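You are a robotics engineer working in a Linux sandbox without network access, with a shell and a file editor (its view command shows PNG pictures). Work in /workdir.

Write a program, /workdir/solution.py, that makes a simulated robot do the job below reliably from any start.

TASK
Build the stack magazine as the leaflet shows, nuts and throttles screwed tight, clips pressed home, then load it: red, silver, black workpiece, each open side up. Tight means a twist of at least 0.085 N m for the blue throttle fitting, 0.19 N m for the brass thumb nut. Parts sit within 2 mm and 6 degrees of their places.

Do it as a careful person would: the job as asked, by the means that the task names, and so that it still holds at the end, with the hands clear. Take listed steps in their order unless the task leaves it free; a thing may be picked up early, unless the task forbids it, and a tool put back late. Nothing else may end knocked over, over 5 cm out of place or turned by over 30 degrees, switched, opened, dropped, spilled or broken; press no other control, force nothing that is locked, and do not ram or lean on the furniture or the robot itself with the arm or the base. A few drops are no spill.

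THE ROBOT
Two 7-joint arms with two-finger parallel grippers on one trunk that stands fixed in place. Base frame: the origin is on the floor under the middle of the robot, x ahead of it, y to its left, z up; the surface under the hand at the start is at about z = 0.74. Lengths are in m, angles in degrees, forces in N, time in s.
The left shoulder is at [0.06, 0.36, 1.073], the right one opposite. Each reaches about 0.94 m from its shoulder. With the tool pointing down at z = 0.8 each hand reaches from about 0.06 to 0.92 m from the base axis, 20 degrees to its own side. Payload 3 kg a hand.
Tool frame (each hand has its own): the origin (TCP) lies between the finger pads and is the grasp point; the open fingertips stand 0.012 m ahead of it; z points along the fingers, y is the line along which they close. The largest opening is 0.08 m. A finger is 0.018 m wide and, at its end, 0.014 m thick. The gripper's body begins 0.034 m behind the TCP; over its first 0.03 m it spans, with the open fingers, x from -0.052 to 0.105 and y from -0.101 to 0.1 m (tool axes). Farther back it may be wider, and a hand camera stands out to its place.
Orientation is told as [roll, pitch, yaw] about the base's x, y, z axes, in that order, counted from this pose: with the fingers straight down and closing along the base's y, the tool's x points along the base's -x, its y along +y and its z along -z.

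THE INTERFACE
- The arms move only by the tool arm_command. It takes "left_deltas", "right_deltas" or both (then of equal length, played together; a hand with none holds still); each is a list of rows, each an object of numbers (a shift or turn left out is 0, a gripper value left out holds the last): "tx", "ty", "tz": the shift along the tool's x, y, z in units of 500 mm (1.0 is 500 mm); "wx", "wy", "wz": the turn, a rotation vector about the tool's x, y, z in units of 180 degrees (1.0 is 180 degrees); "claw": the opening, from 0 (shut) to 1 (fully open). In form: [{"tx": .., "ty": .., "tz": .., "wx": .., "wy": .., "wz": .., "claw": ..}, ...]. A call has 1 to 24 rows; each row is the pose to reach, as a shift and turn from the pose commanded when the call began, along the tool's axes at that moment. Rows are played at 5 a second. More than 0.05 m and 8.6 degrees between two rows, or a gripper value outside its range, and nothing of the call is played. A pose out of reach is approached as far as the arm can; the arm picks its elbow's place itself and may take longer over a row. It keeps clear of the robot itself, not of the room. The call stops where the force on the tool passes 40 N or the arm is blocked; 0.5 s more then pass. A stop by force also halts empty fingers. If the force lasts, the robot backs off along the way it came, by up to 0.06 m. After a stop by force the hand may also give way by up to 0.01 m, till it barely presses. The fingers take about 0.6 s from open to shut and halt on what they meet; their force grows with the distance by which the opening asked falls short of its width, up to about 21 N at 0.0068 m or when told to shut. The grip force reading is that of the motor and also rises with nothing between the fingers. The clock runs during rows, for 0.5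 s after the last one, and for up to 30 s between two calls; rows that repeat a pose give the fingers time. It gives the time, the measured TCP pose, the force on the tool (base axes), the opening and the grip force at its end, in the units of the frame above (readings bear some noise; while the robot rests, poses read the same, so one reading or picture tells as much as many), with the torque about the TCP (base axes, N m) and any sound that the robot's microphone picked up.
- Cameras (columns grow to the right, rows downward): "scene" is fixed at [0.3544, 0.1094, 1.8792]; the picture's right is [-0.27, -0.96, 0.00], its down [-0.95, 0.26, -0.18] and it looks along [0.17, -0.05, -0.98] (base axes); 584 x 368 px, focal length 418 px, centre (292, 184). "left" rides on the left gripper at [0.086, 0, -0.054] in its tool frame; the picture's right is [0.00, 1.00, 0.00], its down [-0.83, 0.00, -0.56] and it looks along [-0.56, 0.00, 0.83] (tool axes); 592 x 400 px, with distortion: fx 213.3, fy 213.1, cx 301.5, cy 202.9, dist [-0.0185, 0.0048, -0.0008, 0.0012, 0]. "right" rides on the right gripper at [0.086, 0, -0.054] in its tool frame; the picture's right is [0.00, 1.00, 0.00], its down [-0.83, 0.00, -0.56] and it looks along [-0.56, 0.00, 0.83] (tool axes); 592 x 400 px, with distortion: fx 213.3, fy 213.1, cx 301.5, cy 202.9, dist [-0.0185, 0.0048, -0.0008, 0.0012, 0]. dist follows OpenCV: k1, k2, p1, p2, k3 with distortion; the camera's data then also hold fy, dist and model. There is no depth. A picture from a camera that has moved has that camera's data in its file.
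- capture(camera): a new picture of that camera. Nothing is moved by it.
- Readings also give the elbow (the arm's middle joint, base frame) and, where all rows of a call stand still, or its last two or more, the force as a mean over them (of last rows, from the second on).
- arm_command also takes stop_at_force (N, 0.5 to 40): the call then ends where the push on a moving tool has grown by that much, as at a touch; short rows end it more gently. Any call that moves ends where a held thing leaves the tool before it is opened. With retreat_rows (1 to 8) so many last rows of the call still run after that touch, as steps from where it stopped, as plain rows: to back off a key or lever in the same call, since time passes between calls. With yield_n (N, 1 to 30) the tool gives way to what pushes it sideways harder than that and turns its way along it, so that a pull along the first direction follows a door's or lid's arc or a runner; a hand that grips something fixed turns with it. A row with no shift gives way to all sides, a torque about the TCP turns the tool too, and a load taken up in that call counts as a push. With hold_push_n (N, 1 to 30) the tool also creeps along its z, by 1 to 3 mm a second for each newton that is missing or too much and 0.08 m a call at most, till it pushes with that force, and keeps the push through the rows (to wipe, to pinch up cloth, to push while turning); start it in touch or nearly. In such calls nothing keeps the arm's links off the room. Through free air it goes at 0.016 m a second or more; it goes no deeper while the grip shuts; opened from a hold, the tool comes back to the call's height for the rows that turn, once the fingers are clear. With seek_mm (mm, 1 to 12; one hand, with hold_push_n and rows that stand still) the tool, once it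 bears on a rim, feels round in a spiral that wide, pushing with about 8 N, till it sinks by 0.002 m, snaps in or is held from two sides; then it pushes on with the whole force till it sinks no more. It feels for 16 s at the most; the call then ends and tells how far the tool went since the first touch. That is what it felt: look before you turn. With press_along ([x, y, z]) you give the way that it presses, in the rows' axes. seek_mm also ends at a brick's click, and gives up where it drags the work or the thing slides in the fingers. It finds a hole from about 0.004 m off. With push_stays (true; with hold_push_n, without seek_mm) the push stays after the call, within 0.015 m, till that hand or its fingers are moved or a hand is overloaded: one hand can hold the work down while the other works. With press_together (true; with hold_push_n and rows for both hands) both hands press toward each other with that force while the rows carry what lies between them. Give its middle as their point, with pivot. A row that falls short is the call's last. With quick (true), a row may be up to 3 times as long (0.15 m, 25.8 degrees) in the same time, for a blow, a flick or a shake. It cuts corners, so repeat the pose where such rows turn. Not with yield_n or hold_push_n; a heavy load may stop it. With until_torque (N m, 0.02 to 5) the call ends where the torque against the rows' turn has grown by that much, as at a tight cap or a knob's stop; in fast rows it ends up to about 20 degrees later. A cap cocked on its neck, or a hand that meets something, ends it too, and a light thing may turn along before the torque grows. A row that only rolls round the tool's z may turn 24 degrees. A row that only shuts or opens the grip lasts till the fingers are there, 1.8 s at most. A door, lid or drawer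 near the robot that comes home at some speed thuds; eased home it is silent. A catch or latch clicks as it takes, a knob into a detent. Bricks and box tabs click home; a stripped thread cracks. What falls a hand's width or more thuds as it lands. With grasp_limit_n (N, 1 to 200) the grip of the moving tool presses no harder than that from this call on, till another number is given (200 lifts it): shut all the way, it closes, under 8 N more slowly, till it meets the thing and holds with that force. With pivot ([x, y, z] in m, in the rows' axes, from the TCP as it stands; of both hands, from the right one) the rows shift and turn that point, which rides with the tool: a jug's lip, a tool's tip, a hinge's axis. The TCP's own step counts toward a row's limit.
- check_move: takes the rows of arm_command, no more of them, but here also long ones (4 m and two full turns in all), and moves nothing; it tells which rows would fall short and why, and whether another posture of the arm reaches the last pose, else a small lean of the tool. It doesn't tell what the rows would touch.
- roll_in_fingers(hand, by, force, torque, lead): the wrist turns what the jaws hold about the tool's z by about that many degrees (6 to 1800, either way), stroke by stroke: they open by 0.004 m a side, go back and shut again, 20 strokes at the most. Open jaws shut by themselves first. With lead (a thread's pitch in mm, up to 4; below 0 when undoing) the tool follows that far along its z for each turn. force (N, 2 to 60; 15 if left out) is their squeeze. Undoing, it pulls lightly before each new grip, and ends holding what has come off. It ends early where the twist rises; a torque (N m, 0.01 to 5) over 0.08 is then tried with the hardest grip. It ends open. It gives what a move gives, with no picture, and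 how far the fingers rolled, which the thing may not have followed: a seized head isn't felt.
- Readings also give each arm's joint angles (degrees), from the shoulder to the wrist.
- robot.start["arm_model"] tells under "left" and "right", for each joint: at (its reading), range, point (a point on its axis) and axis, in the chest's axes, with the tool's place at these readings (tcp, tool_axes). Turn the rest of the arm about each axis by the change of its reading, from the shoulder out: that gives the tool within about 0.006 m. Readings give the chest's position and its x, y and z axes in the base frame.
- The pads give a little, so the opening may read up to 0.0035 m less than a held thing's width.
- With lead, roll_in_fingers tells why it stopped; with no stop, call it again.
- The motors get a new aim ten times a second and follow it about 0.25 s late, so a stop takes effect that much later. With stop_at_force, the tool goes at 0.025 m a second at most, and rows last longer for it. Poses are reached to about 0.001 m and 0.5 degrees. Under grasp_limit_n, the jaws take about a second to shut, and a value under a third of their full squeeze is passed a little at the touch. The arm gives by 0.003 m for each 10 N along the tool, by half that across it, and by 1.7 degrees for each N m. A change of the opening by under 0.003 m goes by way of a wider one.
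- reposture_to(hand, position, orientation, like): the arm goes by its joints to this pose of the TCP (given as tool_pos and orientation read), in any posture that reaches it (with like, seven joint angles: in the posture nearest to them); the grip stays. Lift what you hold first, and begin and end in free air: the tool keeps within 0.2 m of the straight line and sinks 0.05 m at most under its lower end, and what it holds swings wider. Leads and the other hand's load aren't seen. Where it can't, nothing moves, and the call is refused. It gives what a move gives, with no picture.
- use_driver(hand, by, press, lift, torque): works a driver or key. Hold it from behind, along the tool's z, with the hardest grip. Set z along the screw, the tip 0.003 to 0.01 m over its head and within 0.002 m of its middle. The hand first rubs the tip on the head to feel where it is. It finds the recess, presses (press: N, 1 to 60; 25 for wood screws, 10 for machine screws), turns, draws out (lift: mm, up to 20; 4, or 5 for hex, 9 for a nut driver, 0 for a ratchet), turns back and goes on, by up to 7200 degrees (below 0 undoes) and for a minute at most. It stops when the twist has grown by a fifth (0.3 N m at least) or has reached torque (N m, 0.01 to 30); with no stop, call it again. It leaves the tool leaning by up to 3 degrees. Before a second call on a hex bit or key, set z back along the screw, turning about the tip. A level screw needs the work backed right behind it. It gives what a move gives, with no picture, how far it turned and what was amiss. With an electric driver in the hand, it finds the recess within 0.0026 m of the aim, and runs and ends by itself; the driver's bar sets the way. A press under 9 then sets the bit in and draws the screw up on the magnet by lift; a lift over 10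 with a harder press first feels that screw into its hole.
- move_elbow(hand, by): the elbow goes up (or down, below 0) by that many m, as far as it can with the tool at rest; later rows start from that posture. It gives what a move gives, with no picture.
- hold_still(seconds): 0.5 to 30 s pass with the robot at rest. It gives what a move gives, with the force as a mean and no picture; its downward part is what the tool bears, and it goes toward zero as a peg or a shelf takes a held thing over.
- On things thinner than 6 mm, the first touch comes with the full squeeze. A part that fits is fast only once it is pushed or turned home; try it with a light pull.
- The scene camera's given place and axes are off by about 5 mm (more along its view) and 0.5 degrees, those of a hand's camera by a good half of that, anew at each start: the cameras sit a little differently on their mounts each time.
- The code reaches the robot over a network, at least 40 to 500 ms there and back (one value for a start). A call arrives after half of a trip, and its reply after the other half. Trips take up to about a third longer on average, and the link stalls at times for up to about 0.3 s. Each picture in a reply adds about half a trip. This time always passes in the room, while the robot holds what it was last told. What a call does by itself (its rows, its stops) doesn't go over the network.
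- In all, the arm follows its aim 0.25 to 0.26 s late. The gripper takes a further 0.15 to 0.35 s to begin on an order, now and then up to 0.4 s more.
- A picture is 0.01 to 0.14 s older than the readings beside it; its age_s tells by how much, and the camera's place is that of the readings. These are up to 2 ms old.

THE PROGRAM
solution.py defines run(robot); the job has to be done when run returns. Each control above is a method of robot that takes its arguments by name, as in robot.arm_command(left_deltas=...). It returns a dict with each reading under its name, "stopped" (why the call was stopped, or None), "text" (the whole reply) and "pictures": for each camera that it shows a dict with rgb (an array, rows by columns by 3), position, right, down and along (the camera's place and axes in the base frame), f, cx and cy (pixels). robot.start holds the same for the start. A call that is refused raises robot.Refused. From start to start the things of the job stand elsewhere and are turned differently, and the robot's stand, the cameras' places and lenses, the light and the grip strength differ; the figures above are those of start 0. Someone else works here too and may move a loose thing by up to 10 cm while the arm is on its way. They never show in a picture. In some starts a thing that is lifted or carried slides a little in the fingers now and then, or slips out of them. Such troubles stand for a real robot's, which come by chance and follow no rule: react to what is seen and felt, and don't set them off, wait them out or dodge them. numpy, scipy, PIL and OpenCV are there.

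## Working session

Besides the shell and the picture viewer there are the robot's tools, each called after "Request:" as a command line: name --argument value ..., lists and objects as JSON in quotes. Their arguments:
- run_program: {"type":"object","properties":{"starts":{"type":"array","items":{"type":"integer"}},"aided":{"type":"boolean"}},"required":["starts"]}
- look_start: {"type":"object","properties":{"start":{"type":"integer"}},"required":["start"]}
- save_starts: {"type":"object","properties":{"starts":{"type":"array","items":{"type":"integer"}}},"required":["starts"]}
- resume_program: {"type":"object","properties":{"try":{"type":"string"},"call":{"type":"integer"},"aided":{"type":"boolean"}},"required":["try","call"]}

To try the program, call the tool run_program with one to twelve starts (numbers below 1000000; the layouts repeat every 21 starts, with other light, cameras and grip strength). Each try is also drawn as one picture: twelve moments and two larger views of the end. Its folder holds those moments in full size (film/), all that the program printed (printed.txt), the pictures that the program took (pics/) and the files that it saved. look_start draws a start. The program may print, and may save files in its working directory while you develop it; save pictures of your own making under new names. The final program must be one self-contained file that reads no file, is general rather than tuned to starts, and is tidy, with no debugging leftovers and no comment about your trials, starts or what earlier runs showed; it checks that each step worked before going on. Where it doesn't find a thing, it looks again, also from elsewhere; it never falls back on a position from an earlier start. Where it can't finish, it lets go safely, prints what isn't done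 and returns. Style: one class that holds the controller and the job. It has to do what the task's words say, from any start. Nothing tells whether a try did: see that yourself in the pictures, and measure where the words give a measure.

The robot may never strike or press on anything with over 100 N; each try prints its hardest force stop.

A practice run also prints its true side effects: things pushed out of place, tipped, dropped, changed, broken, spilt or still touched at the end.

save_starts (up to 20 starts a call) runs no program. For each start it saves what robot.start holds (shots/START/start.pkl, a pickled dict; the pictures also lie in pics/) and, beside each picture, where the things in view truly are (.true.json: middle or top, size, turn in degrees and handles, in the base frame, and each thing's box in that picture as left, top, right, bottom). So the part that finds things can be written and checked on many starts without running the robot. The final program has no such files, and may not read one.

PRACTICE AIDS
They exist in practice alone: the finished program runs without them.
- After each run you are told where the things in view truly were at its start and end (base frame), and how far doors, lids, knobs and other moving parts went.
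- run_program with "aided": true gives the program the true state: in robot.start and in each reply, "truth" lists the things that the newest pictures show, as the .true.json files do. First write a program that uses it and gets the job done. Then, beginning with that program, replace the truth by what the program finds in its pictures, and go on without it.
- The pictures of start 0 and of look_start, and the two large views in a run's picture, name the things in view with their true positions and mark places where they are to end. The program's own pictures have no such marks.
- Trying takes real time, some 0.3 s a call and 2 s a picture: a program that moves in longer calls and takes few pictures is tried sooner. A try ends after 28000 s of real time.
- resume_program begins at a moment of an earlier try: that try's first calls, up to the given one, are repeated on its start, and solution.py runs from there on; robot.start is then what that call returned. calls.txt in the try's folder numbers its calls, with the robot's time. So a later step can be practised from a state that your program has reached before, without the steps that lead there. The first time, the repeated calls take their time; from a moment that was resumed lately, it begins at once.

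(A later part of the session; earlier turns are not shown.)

```bash
cd /workdir/dev; sed -n 1,330p src/d_job.py
```

```text
class Assembler:
    """Drives both arms through the leaflet's steps and keeps track of where every loose part is."""

    def __init__(self, robot):
        self.robot = robot
        self.readings = dict(robot.start)
        self.mounts = {hand: MOUNT.copy() for hand in HANDS}
        self.tones = {}
        self.parts, self.done = [], []
        self.furniture = np.zeros(SPOTS.shape[:2], np.float32)
        self.plate = self.free = self.load = None
        self.clips_home = 0

    # ------------------------------------------------------------ arms

    def call(self, control, **arguments):
        """Works one of the robot's controls; counts the clips that snap in or pop out, and notices a lost load."""
        reply = getattr(self.robot, control)(**arguments)
        self.readings.update(reply)
        sounds = str(reply.get("heard", ""))
        self.clips_home += sounds.count("snap") - sounds.count("pop")
        if self.load and self.gap(self.load.hand) < self.load.width - 0.006:
            part, self.load = self.load, None
            part.frame, part.lost = self.tool(part.hand) @ part.held, True
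            raise RuntimeError(f"the {part.name} slipped out of the fingers")
        return reply

    def tool(self, hand):
        rotation = Rotation.from_euler("xyz", self.readings[f"{hand}_orientation"], degrees=True).as_matrix()
        return pose(self.readings[f"{hand}_tool_pos"], rotation) @ DOWN

    def gap(self, hand):
        return self.readings[f"{hand}_finger_gap"]

    def play(self, paths, gap=None, **options):
        """Sends each hand along its poses, counted from where it is measured to be; False if the call was stopped."""
        origins = {hand: self.tool(hand) for hand in paths}
        for first in range(0, len(next(iter(paths.values()))), 24):
            rows = {}
            for hand, path in paths.items():
                goals = path[first:first + 24]
                steps = [untwist(inv(origins[hand]) @ goal) / np.repeat([0.5, np.pi], 3) for goal in goals]
                rows[f"{hand}_deltas"] = [dict(zip(("tx", "ty", "tz", "wx", "wy", "wz"), map(float, s))) for s in steps]
                if gap is not None:
                    rows[f"{hand}_deltas"][0]["claw"] = float(np.clip(gap / 0.08, 0, 1))
                origins[hand] = goals[-1]
            stopped = self.call("arm_command", **rows, **options)["stopped"]
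            if stopped or any(norm((self.tool(hand) - origins[hand])[:3, 3]) > 0.015 for hand in paths):
                return False
        return True

    def line(self, hand, goal, stride):
        start = self.tool(hand)
        way, spin = (goal - start)[:3, 3], untwist(inv(start) @ goal)[3:]
        count = int(max(norm(way) / stride, np.degrees(norm(spin)) / 6)) + 1
        return [shift(*way * k / count) @ start @ twist(np.r_[0, 0, 0, spin * k / count]) for k in range(1, count + 1)]

    def move(self, hand, goal, stride=0.015, **options):
        return self.play({hand: self.line(hand, goal, stride)}, **options)

    def lift(self, hand, height, stride=0.015, **options):
        return self.move(hand, raised(self.tool(hand), height), stride, **options)

    def set_gap(self, hand, gap):
        self.play({hand: [self.tool(hand)]}, gap)

    def heights(self, *without):
        return with_parts(self.furniture, [p for p in self.parts if not any(p is other for other in without)])

    def follow_route(self, hand, goal, gap=None):
        """An empty hand goes high over the table; one that carries a part goes lower and more slowly."""
        points, floor, stride = hand_points(round(max(self.gap(hand), gap or 0), 3)), 0.08, 0.04
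        if self.load and self.load.hand == hand:
            points, floor, stride = np.r_[points, apply(self.load.held, skin(self.load.shape, 0.008))], 0.025, 0.025
        heights = np.maximum(padded(self.heights(self.load))[-1], TABLE + floor)
        return self.play({hand: route(hand, self.tool(hand), goal, points, heights, stride)}, gap)

    def travel(self, hand, goal, gap=None):
        """Takes the hand to a pose, over and round whatever is in the way; an arm that is wound up is unwound first."""
        for attempt in range(3):
            if attempt or abs(self.readings[f"{hand}_joint angles"][2]) > 75:
                aloft = tool_at((0.62, 0.3 * side_of(hand), 1.05), (0, 0, 0), 0)
                self.lift(hand, 0.04)
                self.follow_route(hand, aloft)
                self.call("reposture_to", hand=hand, position=aloft[:3, 3].tolist(), orientation=[0, 0, 0],
                          like=[0, 10, 0, 115, 0, 55, 0])
            if self.follow_route(hand, goal, gap):
                return
        raise RuntimeError(f"the {hand} arm was held up on its way")

    def park(self, hand):
        rest = tool_at((0.58, 0.56 * side_of(hand), 1.05), (0, 0, 0), 0)
        if norm((self.tool(hand) - rest)[:3, 3]) > 0.03:
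            self.travel(hand, rest)

    def approach(self, hand, goal):
        """Clears the other arm away and takes this one's open hand to the goal."""
        self.park(other_hand(hand))
        self.travel(hand, goal, None if self.load else 0.08)

    # ------------------------------------------------------------ eyes

    def look(self, hand):
        picture = self.robot.capture(camera=hand)["pictures"][hand]
        axes = np.array([picture["right"], picture["down"], picture["along"]]).T
        told = pose(picture["position"], Rotation.from_matrix(axes).as_matrix()) @ inv(MOUNT)
        apart = untwist(inv(told) @ self.tool(hand))
        image = cv2.GaussianBlur(np.float32(picture["rgb"]), (0, 0), 0.6)
        view = Record(hand=hand, tool=told @ twist(apart / 2 * (norm(apart[:3]) < 0.0015)), mount=self.mounts[hand],
                      gap=self.gap(hand), image=image, level=float(np.median(image)), fx=picture["f"],
                      fy=picture.get("fy", picture["f"]), cx=picture["cx"], cy=picture["cy"],
                      dist=picture.get("dist", np.zeros(5)))
        if hand in self.tones:
            label_colours(view, self.tones[hand])
        return view

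    def look_from(self, hand, point, yaw):
        """A view with the fingers straight down at this point, or as near to it as the arm reaches."""
        goal = tool_at(point, (0, 0, 0), yaw)
        while stretch(hand, goal) > 0.69:
            goal = shift(-0.01) @ goal
        self.approach(hand, goal)
        return self.look(hand)

    def look_round(self, point):
        """Three views of the table round a point."""
        hand = self.load.hand if self.load else nearer_hand(point)
        x, y = max(point[0], 0.42), np.clip(point[1], -0.45, 0.45)
        return [self.look_from(hand, (x + ahead, y + aside, TABLE + 0.17), 0)
                for ahead, aside in ((-0.03, 0.09), (0.07, 0), (-0.03, -0.09))]

    def scan(self):
        """Views of the whole table, from both hands at once."""
        views = []
        for x, y in ((0.38, 0.42), (0.38, 0.17), (0.58, 0.17), (0.76, 0.17), (0.76, 0.41), (0.58, 0.42)):
            paths = {hand: self.line(hand, tool_at((x, y * side_of(hand), 1.045), (0, 0, 0), 0), 0.04) for hand in HANDS}
            rows = max(map(len, paths.values())) + 1
            self.play({hand: path + path[-1:] * (rows - len(path)) for hand, path in paths.items()})
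            views += [self.look(hand) for hand in HANDS]
        return views

    def others(self, part):
        return [p for p in self.parts if p is not part and not p.lost and distance(p.frame, part.frame) < 0.35]

    def search(self, part, views, area, stances, count=3):
        """Places in the area that look like the part in one of these stances, the likeliest first."""
        others, found = [p for p in self.parts if p is not part and not p.lost], []
        ruled_out = part.misses + [p.frame for p in others if p.name == part.name]
        below = with_parts(np.zeros_like(self.furniture), [p for p in others if p.carrier is not part])
        for stance in stances:
            period = KINDS[part.name].period if upright(stance) else 360
            cell = 0.002 if KINDS[part.name].grips else 0.004
            for score, frame in match_shape(part.shape, stance, views, area, period, count, cell):
                lowest = bounds(part.shape, frame)[0][2] - TABLE
                rise = np.median(below[cells(apply(frame, skin(part.shape, 0.01)))]) * (lowest < 0.005)
                slack = STANDING if stance[2, 2] > 0.9999 and not rise else PROPPED
                trial = rate(part, raised(frame, rise), nearest_views(views, frame), slack, others)
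                trial.score = score - 0.3 * (rise > 0) - 0.15 * (not upright(stance))
                if all(norm((trial.frame - place)[:3, 3]) > 0.012 for place in ruled_out):
                    found.append(trial)
        return sorted(found, key=lambda trial: -trial.merit - trial.score)

    def survey(self):
        """Finds all parts and obstacles, and how each camera sits on its hand."""
        views = self.scan()
        for hand in HANDS:
            self.tones[hand] = table_tone([view for view in views if view.hand == hand])
        for view in views:
            label_colours(view, self.tones[view.hand])
        self.parts = []
        self.plate = self.enlist("plate", views)
        if self.plate.lost:
            raise RuntimeError("the plate is not to be seen")
        self.furniture, self.free = map_furniture(views, self.parts, self.plate)
        x, y = self.plate.frame[:2, 3]
        for hand, (yaw, aside) in product(HANDS, ((75, 0.11), (0, 0.1), (-75, 0.15))):
            views.append(self.look_from(hand, (x - 0.01, y + aside * side_of(hand), 0.88), yaw * side_of(hand)))
        calibrate(self.mounts, self.parts, views, (10, 10, 8, 6, 4, 3, 2.5))
        holder = self.enlist("holder", views)
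        self.parts += [new_part("reed", holder.frame @ shift(x, 0, 0.021), holder) for x in (-0.023, 0.023)]
        for name in KINDS:
            for _ in range(KINDS[name].count - sum(part.name == name for part in self.parts)):
                self.enlist(name, views)
        seen = [part for part in self.parts if not part.lost]
        calibrate(self.mounts, [p for p in seen if p.name in ("plate", "rail", "bridge", "stop")], views, (3, 2.5, 2.5))
        self.furniture, self.free = map_furniture(views, seen, self.plate)

    def enlist(self, name, views):
        """Adds a part of this kind to the known ones, as lost if the views don't show it clearly."""
        part = new_part(name, shift(*np.reshape(WORK_AREA, (2, 2)).mean(1), TABLE))
        found = self.search(part, views, WORK_AREA, [np.eye(4)], KINDS[name].count + 2)
        part.lost = not found or found[0].merit + found[0].score < LIKELY
        part.frame = found[0].frame if found else part.frame
        self.parts.append(part)
        return part

    def settle(self, part, frame):
        """Takes note of a part's place, and of that of the parts that it carries."""
        for rider in self.parts:
            if rider.carrier is part:
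                rider.frame, rider.lost = frame @ inv(part.frame) @ rider.frame, False
        part.frame, part.lost = frame, False

    def locate(self, part):
        """Looks for a part that is not where it was: first round that place, then over the whole table."""
        views = self.look_round(part.frame[:3, 3])
        if part.carrier:
            carriers = self.search(part.carrier, views, around(part.carrier.frame, 0.15), [np.eye(4)])
            if carriers and carriers[0].merit > LIKELY and distance(carriers[0].frame, part.carrier.frame) > 0.004:
                return self.settle(part.carrier, carriers[0].frame)
        found = self.search(part, views, around(part.frame, 0.2), rests(part.name))
        if not found or found[0].merit + found[0].score < SURE:
            for hand in HANDS:
                self.park(hand)
            found = self.search(part, views + self.scan(), WORK_AREA, rests(part.name))
        if not found or found[0].merit + found[0].score < LIKELY:
            raise RuntimeError(f"the {part.name} is not to be seen")
        self.settle(part, found[0].frame)
        part.carrier = None

    def recognise(self, part, view):
        """Takes the part's exact place from a close view; False if the view doesn't show it there."""
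        others, frame = self.others(part), part.frame
        slack = STANDING if frame[2, 2] > 0.9999 else PROPPED
        trials = [rate(part, frame, [view], slack, others)]
        if part.name == "pusher":
            trials.append(rate(part, frame @ turn("z", 180), [view], slack, others))
        nearby = self.search(part, [view], around(frame, 0.05), [shift(*-frame[:2, 3], -TABLE) @ frame], 1)
        best = max(trials + [trial for trial in nearby if trial.merit > trials[0].merit + 0.1], key=lambda t: t.merit)
        if best.support < 0.4 or best.colour < 0.3:
            part.lost = True
            part.misses = part.misses[-2:] + [frame]
            return False
        if part.name == "sensor" and upright(best.frame) and arrow_skew(best, view) > 0:
            best.frame = best.frame @ turn("z", 180)
        self.settle(part, best.frame)
        return True

    def check_neighbours(self, part, view):
        """Marks the parts near this one as lost if the view shows that they are gone; True if all are in place."""
        gone = [other for other in self.others(part) if distance(other.frame, part.frame) < 0.2
                and norm((inv(camera(view)) @ other.frame)[:3, 3]) < 0.3 and vanished(other, view, self.others(other))]
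        for other in gone:
            other.lost = True
        return not gone

    def track_plate(self, view):
        """Takes the plate's place from a view, or looks for it if it has been moved; False in that case."""
        trial = rate(self.plate, self.plate.frame, [view], (4, 4, 0, 0, 0, 2), self.others(self.plate))
        if trial.support < 0.3:
            self.locate(self.plate)
            return False
        self.settle(self.plate, trial.frame)
        return True

    # ------------------------------------------------------------ planning

    def target(self, step):
        """Where the step's part is to be let go, in the base frame."""
        return raised(self.plate.frame @ step.seat, step.fall)

    def picks(self, part, maps):
        """The ways to take a part up as it lies; slanted jaws are a last resort."""
        index = rest_of(part.name, part.frame)
        found = holds(part.name, part.frame, product(HANDS, grips(part.name, index)), maps)
        if not found or found[0].cost > found[0].grip.cost + LOOSE_GRIP:
            slanted = holds(part.name, part.frame, product(HANDS, grips(part.name, index, True)), maps)
            found += [hold for hold in slanted if swings_free(part, hold, maps)]
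        return sorted(found, key=lambda hold: hold.cost)

    def places(self, step, maps, ways=None):
        """The ways to hold the step's part at its place, by default those with a firm grip."""
        ways = [way for way in grips(step.name, 0) if way.cost < LOOSE_GRIP] if ways is None else ways
        return holds(step.name, self.target(step), product(HANDS, ways), maps)

    def free_spots(self, part, rest, heights, shun):
        """Frames on the bare table where the part could rest, each with a cost for being crowded or out of the way."""
        room = cv2.distanceTransform(np.uint8((heights == 0) & (self.free > 0)), cv2.DIST_L2, 3) * CELL
        footprint, found = skin(part.shape, 0.01), []
        yaws = range(0, (KINDS[part.name].period or 1) if upright(rest) else 360, 30)
        for x, y in product(np.arange(0.34, 0.82, 0.02), np.arange(-0.4, 0.41, 0.02)):
            place = shift(x, y, TABLE)
            if room[cells(place[:3, 3])] < 0.02 or (shun and distance(place, shun.frame) < 0.18):
                continue
            way = distance(place, part.frame) + distance(place, self.plate.frame)
            far = max(max(norm(place[:2, 3] - shoulder(hand)[:2]) for hand in HANDS) - 0.74, 0)
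            for spot in (place @ turn("z", yaw) @ rest for yaw in yaws):
                space = room[cells(apply(spot, footprint))].min()
                if space > 0.012:
                    found.append((spot, 0.04 / min(space, 0.03) + 3 * way + 10 * far))
        found.sort(key=lambda item: item[1])
        return found[:30] + found[30::max(len(found) // 120, 1)]

    def plan_relay(self, part, picks, rest, seconds=(), shun=None):
        """How to set the part down on the table as in `rest`, where one of the second holds can take it up again."""
        heights = self.heights(part)
        maps, plans = padded(heights), []
        for spot, crowding in self.free_spots(part, rest, heights, shun) if picks else ():
            onward = min((second.cost + take.cost for second in seconds
                          for take in holds(part.name, spot, [(second.hand, second.grip)], maps)), default=np.inf)
            for pick in best_of_each_hand(picks) if onward < np.inf or not seconds else ():
                for put in holds(part.name, spot, [(pick.hand, pick.grip)], maps, taking=False):
                    cost = pick.cost + put.cost - put.grip.cost + crowding + (onward if seconds else 0)
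                    plans.append(Record(cost=cost + KINDS[part.name].relay, part=part, hold=pick, spot=spot))
        return cheapest(plans)

    def plan_aside(self, part, shun):
        """How to move a part as it lies to a free spot, away from another one."""
        rest = rests(part.name)[rest_of(part.name, part.frame)]
        return self.plan_relay(part, self.picks(part, padded(self.heights(part))), rest, shun=shun)

    def plan_righting(self, part, step, maps):
        """How to give a toppled part a quarter turn, or to move it to where there is room for that."""
        index = rest_of(part.name, part.frame)
        turned, turning = quarter_turn(part.name, index)
        turns = holds(part.name, part.frame, product(HANDS, turning), maps)
        places = self.places(step, maps, turning) if upright(turned) and not KINDS[part.name].period else []
        seconds = [Record(hand=hand, grip=way, cost=20) for hand, way in product(HANDS, turning)]
        return (direct_plan(part, turns, places) or self.plan_relay(part, turns, turned)
                or self.plan_relay(part, self.picks(part, maps), rests(part.name)[index], seconds))

    def plan(self, part, step, *without):
        """How to take the part up: for its place in one go, or else for a free spot where it can be gripped anew."""
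        maps = padded(self.heights(part, *without))
        if rest_of(part.name, part.frame):
            return self.plan_righting(part, step, maps)
        picks, places = self.picks(part, maps), self.places(step, maps)
        for place in places:
```

```bash
cd /workdir/dev; sed -n 331,660p src/d_job.py
```

```text
            place.cost *= 2
        direct = direct_plan(part, picks, places)
        if not places or (direct and direct.cost < picks[0].cost + places[0].cost + KINDS[part.name].relay + 2):
            return direct
        return cheapest([direct, self.plan_relay(part, picks, np.eye(4), best_of_each_hand(places))])

    def plan_clearing(self, part, step):
        """How to take a loose part out of the way that keeps the hand from this one or from its place."""
        def apart(other):
            return min(distance(other.frame, part.frame), distance(other.frame, self.target(step)) + 0.05)

        near = [other for other in self.loose() if other is not part and not other.carrier and apart(other) < 0.22]
        plans = []
        for other in sorted(near, key=apart)[:4]:
            after = self.plan(part, step, other)
            plan = after and self.plan_aside(other, part)
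            if plan:
                plan.cost += after.cost
                plans.append(plan)
        return cheapest(plans)

    def loose(self):
        return [part for part in self.parts if KINDS[part.name].grips and not part.lost]

    def lies_on_plate(self, part):
        points = apply(inv(self.plate.frame) @ part.frame, skin(part.shape, 0.01))
        return np.any(np.all(np.abs(points[:, :2]) < (0.176, 0.044), 1))

    def next_move(self, step):
        """The best way to get on with the step; what has fallen on the plate comes first."""
        plan = cheapest(self.plan(part, step) if part.name == step.name else self.plan_aside(part, self.plate)
                        for part in self.loose() if self.lies_on_plate(part))
        if plan:
            return plan
        spares = [part for part in self.loose() if part.name == step.name]
        plan = cheapest(self.plan(part, step) for part in spares)
        if not plan or (plan.cost > AWKWARD and upright(plan.part.frame)):
            plan = cheapest([plan, *(self.plan_clearing(part, step) for part in spares)])
        if not plan:
            raise RuntimeError(f"no hand can get at the {step.name}")
        return plan

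    # ------------------------------------------------------------ handling

    def pick(self, part, hold):
        """Grips the part and lifts it; False if a close look or the fingers tell that it lies otherwise than planned."""
        hand, grip = hold.hand, hold.grip
        planned = part.frame @ hold.spin @ grip.approach
        self.approach(hand, raised(planned, 0.06))
        view = self.look(hand)
        if not self.recognise(part, view) or not self.check_neighbours(part, view):
            return False
        spin = min(spins(part.name), key=lambda spin: angle(inv(planned) @ part.frame @ spin @ grip.approach))
        goal = part.frame @ spin @ grip.approach
        if angle(inv(planned) @ goal) > 12 or distance(planned, goal) > 0.012:
            return False
        self.move(hand, raised(goal, 0.03), gap=grip.gap, stop_at_force=10)
        if self.move(hand, raised(goal, 0.007), 0.005, stop_at_force=6):
            self.move(hand, goal, 0.003, stop_at_force=6)
        if (self.tool(hand) - goal)[2, 3] < 0.003:
            self.set_gap(hand, 0)
        if abs(self.gap(hand) + 0.001 - grip.width) > 0.004:
            self.set_gap(hand, grip.gap)
            self.lift(hand, 0.06)
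            return False
        square = angle(inv(grip.approach) @ grip.pose) < 1
        part.held = inv(self.tool(hand)) @ part.frame @ spin if square else inv(grip.pose)
        part.held[1, 3] = inv(grip.pose)[1, 3]
        part.hand, part.width, part.carrier, part.misses, self.load = hand, grip.width, None, [], part
        self.lift(hand, 0.025, 0.01)
        return True

    def measure_held(self, view):
        """Finds how the held part sits in the fingers, where it may have slid or swung."""
        part, trials = self.load, []
        for slide in SLIDES:
            guess = view.tool @ slide @ part.held
            trials.append(rate(part, guess, [view], (2, 0.3, 1.5, 1, 3, 1), self.others(part), view.tool))
            trials[-1].merit += 0.08 * (len(trials) == 1)
        part.frame = max(trials, key=lambda trial: trial.merit).frame
        part.held = inv(view.tool) @ part.frame

    def best_spin(self, frame):
        """The turn of the held part at this frame that suits the arm best."""
        part = self.load
        maps, points = padded(self.heights(part)), hand_points(round(part.width + 0.008, 3))
        tools = [(spin, frame @ spin @ inv(part.held)) for spin in spins(part.name)]
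        return min(tools, key=lambda item: (pose_cost(part.hand, item[1], points, maps), stretch(part.hand, item[1])
                                            + abs(wrist_turn(part.hand, item[1])) / 1000))[0]

    def release(self):
        part, self.load = self.load, None
        part.frame = self.tool(part.hand) @ part.held
        self.set_gap(part.hand, part.width + 0.008)
        self.withdraw(part.hand)

    def withdraw(self, hand):
        self.lift(hand, 0.03, 0.008)
        self.lift(hand, 0.03, gap=0.08)

    def put_down(self, spot):
        part, hand = self.load, self.load.hand
        spot = spot @ self.best_spin(spot)
        self.travel(hand, raised(spot @ inv(part.held), 0.025))
        self.measure_held(self.look(hand))
        goal = spot @ inv(part.held)
        if self.move(hand, raised(goal, 0.006), 0.005, stop_at_force=5):
            self.move(hand, raised(goal, -0.005), 0.002, stop_at_force=3)
        self.release()
        part.frame = shift(*(part.frame - spot)[:2, 3]) @ spot

    def let_go(self):
        """Sets a part that is still in the hand down on a free spot."""
        part = self.load
        if part:
            self.lift(part.hand, KINDS[part.name].entry + 0.01, 0.01)
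            grip = Record(pose=inv(part.held), gap=round(part.width + 0.008, 3), cost=0)
            rest = min(rests(part.name), key=lambda rest: -rest[2, :3] @ (self.tool(part.hand) @ part.held)[2, :3])
            plan = self.plan_relay(part, [Record(hand=part.hand, grip=grip, cost=0)], rest)
            if not plan:
                raise RuntimeError(f"there is no room to set the {part.name} down")
            self.put_down(plan.spot)

    def fetch(self, step):
        """Gets a part for this step into a hand, in a grip that will do at its place."""
        for _ in range(12):
            for part in [part for part in self.parts if part.lost]:
                try:
                    self.locate(part)
                except RuntimeError:
                    if part is self.plate or all(p.lost for p in self.parts if p.name == step.name):
                        raise
            plan = self.next_move(step)
            if self.pick(plan.part, plan.hold):
                if plan.spot is None:
                    return plan.part
                self.put_down(plan.spot)
        raise RuntimeError(f"the {step.name} could not be picked up")

    # ------------------------------------------------------------ the job

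    def exact_target(self, step, view):
        """The step's target, moved along with the part that it lies on, as the view shows that one."""
        if not step.base:
            return self.target(step)
        base = next(done for done in self.done if done.name == step.base)
        rest = Record(shape=assembly([done for done in self.done if done is not base and not done.fall]), frame=self.plate.frame)
        frame = self.plate.frame @ base.seat
        trial = rate(new_part(base.name, frame), frame, [view], (1, 1, 0, 0, 0, 0.5), [rest, self.load])
        return (trial.frame @ inv(frame) if trial.support > 0.35 else np.eye(4)) @ self.target(step)

    def line_up(self, step):
        """Brings the held part just over its place and returns the tool's pose at which it would be there."""
        part, hand, entry = self.load, self.load.hand, KINDS[step.name].entry
        for _ in range(4):
            spin = self.best_spin(self.target(step))
            above = raised(self.target(step) @ spin @ inv(part.held), entry + 0.02)
            if distance(above, self.tool(hand)) < 0.01 and angle(inv(above) @ self.tool(hand)) < 10:
                self.move(hand, above, 0.008)
            else:
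                self.travel(hand, above)
            view = self.look(hand)
            self.measure_held(view)
            if self.track_plate(view):
                goal = self.exact_target(step, view) @ spin @ inv(part.held)
                if distance(goal, above) < 0.006 and angle(inv(goal) @ above) < 4:
                    self.move(hand, raised(goal, entry + 0.009), 0.004)
                    self.move(hand, raised(goal, entry + 0.003), 0.002)
                    return goal
        raise RuntimeError(f"the {step.name} could not be lined up")

    def insert(self, step):
        """Lowers the held part into its place by feel and lets it go there."""
        hand, kind = self.load.hand, KINDS[step.name]

        def short():
            return (self.tool(hand) - goal)[2, 3]

        def snapped():
            return kind.clips and self.clips_home > clips_before

        for _ in range(3):
            goal, clips_before = raised(self.line_up(step), kind.thread), self.clips_home
            self.move(hand, raised(goal, 0 if step.fall else -0.005), 0.003, stop_at_force=5)
            for _ in range(2):
                if short() > 0.002 and not snapped():
                    self.play({hand: [self.tool(hand)] * 3}, hold_push_n=6 if step.fall else 10, seek_mm=3,
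                              press_along=(-self.tool(hand)[2, :3]).tolist())
            if kind.clips and not snapped() and short() < kind.entry - 0.002:
                self.lift(hand, -short() - 0.008, 0.003, stop_at_force=18)
            if snapped() or short() < (0.002 if kind.clips or kind.thread else kind.entry - 0.003):
                if step.name == "pusher" and short() < 0.002:
                    self.centre(step)
                return self.release()
            self.lift(hand, kind.entry + 0.005 - short(), 0.006)
        raise RuntimeError(f"the {step.name} would not go in")

    def centre(self, step):
        """Shifts a held part that has play in its place to the middle of it."""
        part, hand = self.load, self.load.hand
        self.lift(hand, 0.005, 0.003)
        view = self.look(hand)
        self.measure_held(view)
        self.track_plate(view)
        goal = self.target(step) @ inv(part.held)
        self.move(hand, raised(goal, 0.002), 0.002, stop_at_force=5)
        self.move(hand, raised(goal, -0.003), 0.002, stop_at_force=4)

    def secure_clips(self):
        """If a clip has popped, presses the clipped parts down with shut fingers until it has snapped home again."""
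        clipped = [step for step in self.done if KINDS[step.name].clips]
        for step in clipped:
            if self.clips_home >= len(clipped):
                break
            frame = self.plate.frame @ step.seat
            top = top_view(SHAPES[step.name], np.eye(4), np.zeros((1, 1, 2)))[1].item() / MM
            pushes = [grip(np.eye(4), (0, top + 4, yaw, 0, 0), pitch) for yaw, pitch in product((0, 90, 180, 270), PITCHES)]
            for hold in holds(step.name, frame, product(HANDS, pushes), padded(self.heights()))[:1]:
                goal = frame @ hold.spin @ hold.grip.pose
                self.approach(hold.hand, raised(goal, 0.04))
                self.move(hold.hand, raised(goal, 0.008), 0.008, gap=0, stop_at_force=6)
                self.move(hold.hand, raised(goal, -0.01), 0.002, stop_at_force=12)
                self.withdraw(hold.hand)
        self.clips_home = len(clipped)

    def screw(self, part, step):
        """Turns a nut or a throttle on its thread until the twist has twice reached its torque; returns the hand."""
        kind, hand = KINDS[part.name], nearer_hand(part.frame[:3, 3])
        point = np.r_[part.frame[:2, 3], self.target(step)[2, 3] + kind.turn_at]
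        outward = np.cross(point - shoulder(hand), UP)
        leans = [np.radians(degrees) * outward / norm(outward) for degrees in range(15)]
        lean = next((lean for lean in leans if stretch(hand, tool_at(point, lean, 0)) < 0.708), leans[-1])
        point[2] += 0.02 * norm(lean)
        stops, at_work = 0, False
        for _ in range(int(kind.thread / (2 * LEAD * MM)) + 6):
            if not at_work:
                self.secure_clips()
                goal = tool_at(point, lean, middle_yaw(hand, point))
                self.approach(hand, raised(goal, 0.03))
                self.move(hand, raised(goal, 0.007), 0.005, gap=(kind.grips[0][3] + 12) * MM, stop_at_force=6)
                self.move(hand, goal, 0.003, stop_at_force=6)
            for _ in range(2):
                if abs(self.tool(hand)[2, 3] - point[2]) > 0.0006:
                    self.lift(hand, point[2] - self.tool(hand)[2, 3], 0.002, stop_at_force=6)
            clips_before = self.clips_home
            reply = self.call("roll_in_fingers", hand=hand, by=720, torque=kind.torque, lead=LEAD)
            stops = stops + 1 if "torque asked for" in (reply["stopped"] or "") else 0
            point[:2], at_work = self.tool(hand)[:2, 3], stops < 2 and self.clips_home >= clips_before
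            if not at_work:
                self.set_gap(hand, (kind.grips[0][3] + 12) * MM)
                self.withdraw(hand)
            if stops == 2:
                return hand
        self.set_gap(hand, (kind.grips[0][3] + 12) * MM)
        self.withdraw(hand)
        raise RuntimeError(f"the {part.name} did not come tight")

    def inspect(self, part, step, hand, height=0.0, leeway=0.0):
        """Checks with the camera that the part sits at its place, or this much over it."""
        if step.fall:
            point = self.target(step)[:3, 3]
            yaw = middle_yaw(hand, point)
            view = self.look_from(hand, point + UP * 0.06 + apply(turn("z", yaw), 0.086 * AXES[0]), yaw)
        else:
            view = self.look(hand)
        self.track_plate(view)
        seat, others = raised(self.plate.frame @ step.seat, height), [] if step.fall else self.others(part)
        trials = [rate(part, raised(seat, rise), [view], (1.5, 1.5, 2, 1.5, 1.5, 2), others) for rise in (0, 0.004, 0.008)]
        best = max(trials, key=lambda trial: trial.merit + 0.1 * (trial is trials[0]))
        if best.colour < 0.25:
            part.lost = True
            raise RuntimeError(f"the {part.name} did not stay in its place")
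        if best.support > 0.35 and norm((best.frame - seat)[:3, 3]) > (0.012 if step.fall else 0.003 + leeway):
            part.frame = best.frame
            raise RuntimeError(f"the {part.name} does not sit home")
        part.frame[2, 3] = best.frame[2, 3] if leeway else part.frame[2, 3]

    def in_place(self, step):
        """A part that already sits in the step's place, or on its thread there, after an earlier attempt."""
        seat, thread = self.plate.frame @ step.seat, KINDS[step.name].thread
        for part in self.parts:
            if part.name == step.name and distance(part.frame, seat) < 0.03:
                hand = nearer_hand(seat[:3, 3])
                self.look_from(hand, self.target(step)[:3, 3] + UP * (0.09 + thread), middle_yaw(hand, seat[:3, 3]))
                with suppress(RuntimeError):
                    self.inspect(part, step, hand, thread / 2, thread / 2)
                    part.frame, part.lost = raised(seat, np.clip(part.frame[2, 3] - seat[2, 3], 0, thread)), False
                    return part
        return None

    def mount(self, step):
        part, thread = self.in_place(step), KINDS[step.name].thread
        if not part:
            part = self.fetch(step)
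            self.insert(step)
            self.inspect(part, step, part.hand, thread)
        if thread:
            self.inspect(part, step, self.screw(part, step))
        self.parts = [other for other in self.parts if other is not part]
        self.done.append(step)
        self.plate.shape = assembly([done for done in self.done if not done.fall])

    def persist(self, task, *arguments):
        """Does a task, and after a mishap puts down what is held and tries again."""
        for attempts_left in reversed(range(ATTEMPTS)):
            try:
                self.let_go()
                return task(*arguments)
            except (RuntimeError, self.robot.Refused):
                if not attempts_left:
                    raise

    def run(self):
        try:
            self.persist(self.survey)
            for step in LEAFLET[len(self.done):]:
                self.persist(self.mount, step)
                self.persist(self.secure_clips)
            print("The magazine is built and loaded.")
        except (RuntimeError, self.robot.Refused) as trouble:
            print(f"Stopped: {trouble}. Not done: {', '.join(step.name for step in LEAFLET[len(self.done):])}.")
        for hand in HANDS:
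            with suppress(RuntimeError, self.robot.Refused):
                self.persist(self.park, hand)


def run(robot):
    Assembler(robot).run()
```

```bash
cd /workdir/dev; cat src/z_dev.py; ls; ls ..
```

```text
# ======== development harness (not part of the final program)
import pickle, zlib, base64, time as _time, traceback, sys as _sys
np.set_printoptions(suppress=True, linewidth=200, precision=1)
DEV = Record(n=0, views=[], truth={}, last={}, log=open('log.txt', 'w'), job=open('job.txt', 'w'), t=0, cap=2400, A=None, rates=[])
def say(*a):
    print(f'[{DEV.n}]', *a, file=DEV.log, flush=True)
def job(*a):
    say('##', *a); print(f'[{DEV.n}]', *a, file=DEV.job, flush=True)
def mm(T): return untwist(T) * [1e3, 1e3, 1e3, 57.296, 57.296, 57.296]
class Proxy:
    def __init__(s, r): s._r = r; s.start = r.start; s.Refused = r.Refused
    def __getattr__(s, name):
        def f(**k):
            DEV.n += 1
            if DEV.t > DEV.cap: raise SystemError('time cap')
            try: r = getattr(s._r, name)(**k)
            except s.Refused as e:
                job('!REFUSED', name, str(e)[:200]); raise
            DEV.t = r.get('time', DEV.t)
            for t in r.get('truth', []) or []: DEV.truth.setdefault(t['name'], []).append((DEV.n, t['centre'], t.get('yaw'), t.get('tilt')))
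            if name not in ('capture',):
                h = k.get('hand') or ('left' if 'left_deltas' in k else 'right')
                opts = {a: b for a, b in k.items() if 'deltas' not in a and a not in ('press_along', 'hand')}
                rows = k.get(h + '_deltas', [])
                if rows and 'claw' in rows[0]: opts['gap'] = round(rows[0]['claw'] * 80, 1)
                known = ('time', 'chest', 'stops so far') + tuple(x + y for x in HANDS for y in ('_', ' joints allow'))
                extra = [l for l in r['text'].split('\n') if l.strip() and not l.startswith(known)]
                if h + '_tool_pos' in r:
                    say(f"{r['time']:.0f}s", name[:4], h[0], len(rows), opts or '', 'at', np.array(r[h + '_tool_pos']) * 1e3, np.array(r[h + '_orientation']), 'F', r[h + '_ft_force'], 'M', r[h+'_moment'], 'gap', round(r[h + '_finger_gap'] * 1e3, 1), r[h + '_finger_force'], *extra, '| q', [round(x) for x in r[h + '_joint angles']] if len(rows) > 5 or extra else '')
                else: say(name, r['text'])
                st = r.get('stopped') or ''
                if name == 'roll_in_fingers': job('  roll', r.get('fingers rolled'), r.get('strokes'), np.array(r[h + '_tool_pos']) * 1e3, st[:70], r.get('heard', ''))
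                elif 'seek_mm' in k: job('  seek', [v for a, v in r.items() if 'went' in a], st.split(': ', 1)[-1][:60], r.get('heard', ''))
                elif name == 'reposture_to': job('  !reposture', h)
                elif st and 'as much as was asked' not in st: job('  !stop', st[:120], r.get('heard', ''))
                elif any('out of reach' in l for l in extra): job('  !reach', [l[-110:] for l in extra if 'out of reach' in l])
                elif r.get('heard'): job('  heard', r['heard'])
            return r
        return f
def wrap_method(name, before=None, after=None):
    old = getattr(Assembler, name)
    def new(self, *a, **k):
        if before: before(self, *a)
        try: r = old(self, *a, **k)
        except RuntimeError as e:
            if not getattr(e, 'told', 0): e.told = 1; job('!!', name, e)
            raise
        if after: after(self, r, *a)
        return r
    setattr(Assembler, name, new)
def _looked(self, v, hand):
    v.n = DEV.n
    DEV.views.append(dict(n=DEV.n, hand=hand, tool=v.tool, gap=v.gap, intr=(v.fx, v.fy, v.cx, v.cy, v.dist), parts=[(p.name, p.frame.copy()) for p in self.parts], done=len(self.done), png=cv2.imencode('.png', np.uint8(np.clip(v.image + .5, 0, 255)))[1]))
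def where(F): return f'{F[:3, 3] * 1e3} {heading(F):.0f}' + (f' tilt {np.degrees(np.arccos(min(F[2, 2], 1))):.0f}' if F[2, 2] < .9995 else '')
_rate = rate
def rate(part, guess, views, slack, others, pivot=None):
    t = _rate(part, guess, views, slack, others, pivot); t.guess = guess; t.by = _sys._getframe(1).f_code.co_name
    DEV.rates.append(t); return t
def rated(tag, name, by=None):
    T = [t for t in DEV.rates if t.name == name and (by is None or t.by in by)]
    if T:
        t = max(T, key=lambda t: t.merit); d = mm(inv(T[0].guess) @ t.frame)
        job(f'  {tag} {name} s{t.support:.2f} c{t.colour:.2f}', (f'#{[q is t for q in T].index(True)}' if t is not T[0] else ''), 'd', d)
def clear(*a): DEV.rates = []
def _planned(self, p, step):
    g = p.hold.grip; rel = angle(inv(g.pose) @ g.approach)
    job(f'  plan {p.part.name} {where(p.part.frame)} {p.hold.hand[0]} lean {np.degrees(norm(lean_of(p.part.frame @ p.hold.spin @ g.pose))):.0f} x {g.pose[0, 3] * 1e3:.0f} slant {rel:.0f} cost {p.cost:.0f}', '' if p.spot is None else '-> ' + where(p.spot))
def _surveyed(self, r):
    job('survey', 'lost:', [p.name for p in self.parts if p.lost], 'plate', where(self.plate.frame))
def _enlisted(self, p, name, views):
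    t = max([t for t in DEV.rates if t.frame is p.frame] or DEV.rates[:1], key=lambda t: t.merit)
    (job if t.merit + t.score < SURE else say)(f'  enlist {name} {where(p.frame)} m{t.score:.2f} s{t.support:.2f} c{t.colour:.2f}')
def _mount(self, step):
    job(f'== {len(self.done)} {step.name} t={DEV.t:.0f}'); checkpoint(self)
def _located(self, r, part):
    T = sorted([t for t in DEV.rates if t.name == part.name], key=lambda t: -t.merit - t.score)[:3]
    job('  !located', part.name, where(part.frame), [f'{where(t.frame)} m{t.score:.2f} s{t.support:.2f} c{t.colour:.2f}' for t in T])
def _neigh(self, r, part, view):
    if not r: job('  !neighbours gone', [p.name for p in self.parts if p.lost])
def _picked(self, r, part, hold):
    job('  picked' if r else '  !not picked', f'gap {self.gap(hold.hand) * 1e3:.1f}')
def _lined(self, goal, step): DEV.goal = goal
def _release(self):
    if getattr(DEV, 'goal', None) is not None: job('  release off', (self.tool(self.load.hand) - DEV.goal)[:3, 3] * 1e3)
    DEV.goal = None
wrap_method('look', None, _looked)
wrap_method('survey', None, _surveyed)
wrap_method('enlist', clear, _enlisted)
wrap_method('next_move', None, _planned)
wrap_method('locate', clear, _located)
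wrap_method('recognise', clear, lambda s, r, p, v: rated('see' if r else '!unseen', p.name))
wrap_method('check_neighbours', None, _neigh)
wrap_method('measure_held', clear, lambda s, r, v: rated('held', s.load.name))
wrap_method('track_plate', clear, lambda s, r, v: rated('plate' if r else '!plate', 'plate'))
wrap_method('exact_target', clear, lambda s, r, st, v: rated('base', st.base))
wrap_method('pick', None, _picked)
wrap_method('line_up', None, _lined)
wrap_method('release', _release)
_inspect = Assembler.inspect
def inspect(self, part, *a):
    try: return _inspect(self, part, *a)
    finally: rated('inspect', part.name, ('inspect', '<listcomp>'))
Assembler.inspect = inspect
for _n in ('mount',): wrap_method(_n, _mount)
for _n in ('call', 'travel', 'insert', 'screw', 'fetch', 'let_go', 'secure_clips'): wrap_method(_n)
def checkpoint(self):
    state = {k: v for k, v in self.__dict__.items() if k not in ('robot', 'readings')}
    open(f'ck_{DEV.n}.pkz', 'wb').write(zlib.compress(pickle.dumps(state)))
def devrun(robot, body):
    A = DEV.A = Assembler(Proxy(robot))
    if STATE:
        A.__dict__.update(pickle.loads(zlib.decompress(base64.b85decode(STATE)))); DEV.n = CALL0
        Assembler.survey = lambda self: None
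    t0 = _time.time()
    try: body(A)
    except Exception: job('!!!CRASH', traceback.format_exc()); print(traceback.format_exc()[-120:])
    finally:
        pickle.dump(dict(views=DEV.views, truth=DEV.truth, mounts=A.mounts, tones=A.tones), open('dev.pkl', 'wb'))
        job('end', len(A.done), 'sim', A.readings['time'], 'real', round(_time.time() - t0))
base0.py
c1.py
c2.py
c3.py
c4.py
c5.py
c6.py
c7.py
c8.py
c9.py
cal1.pkl
cal10.pkl
cal11.pkl
cal12.pkl
cal2.pkl
cal3.pkl
cal4.pkl
cal5.pkl
cal6.pkl
cal7.pkl
cal8.pkl
cal9.pkl
col.pkl
d1.pkl
d2.pkl
d2.py
dims.py
e0.py
e1.py
e2.py
e3.py
e4.py
e5.py
hist.py
j.sh
lg.sh
main.py
map1.pkl
map10.pkl
map11.pkl
map12.pkl
map2.pkl
map3.pkl
map4.pkl
map5.pkl
map6.pkl
map7.pkl
map8.pkl
map9.pkl
mk.py
mont.py
o1
o2
off.py
old
p1.py
p2.py
p3.py
p4.py
p5.py
src
t1.py
tk.py
truth.pkl
vis0.py
dev
pics
runs
shots
solution.py
start0
v
```

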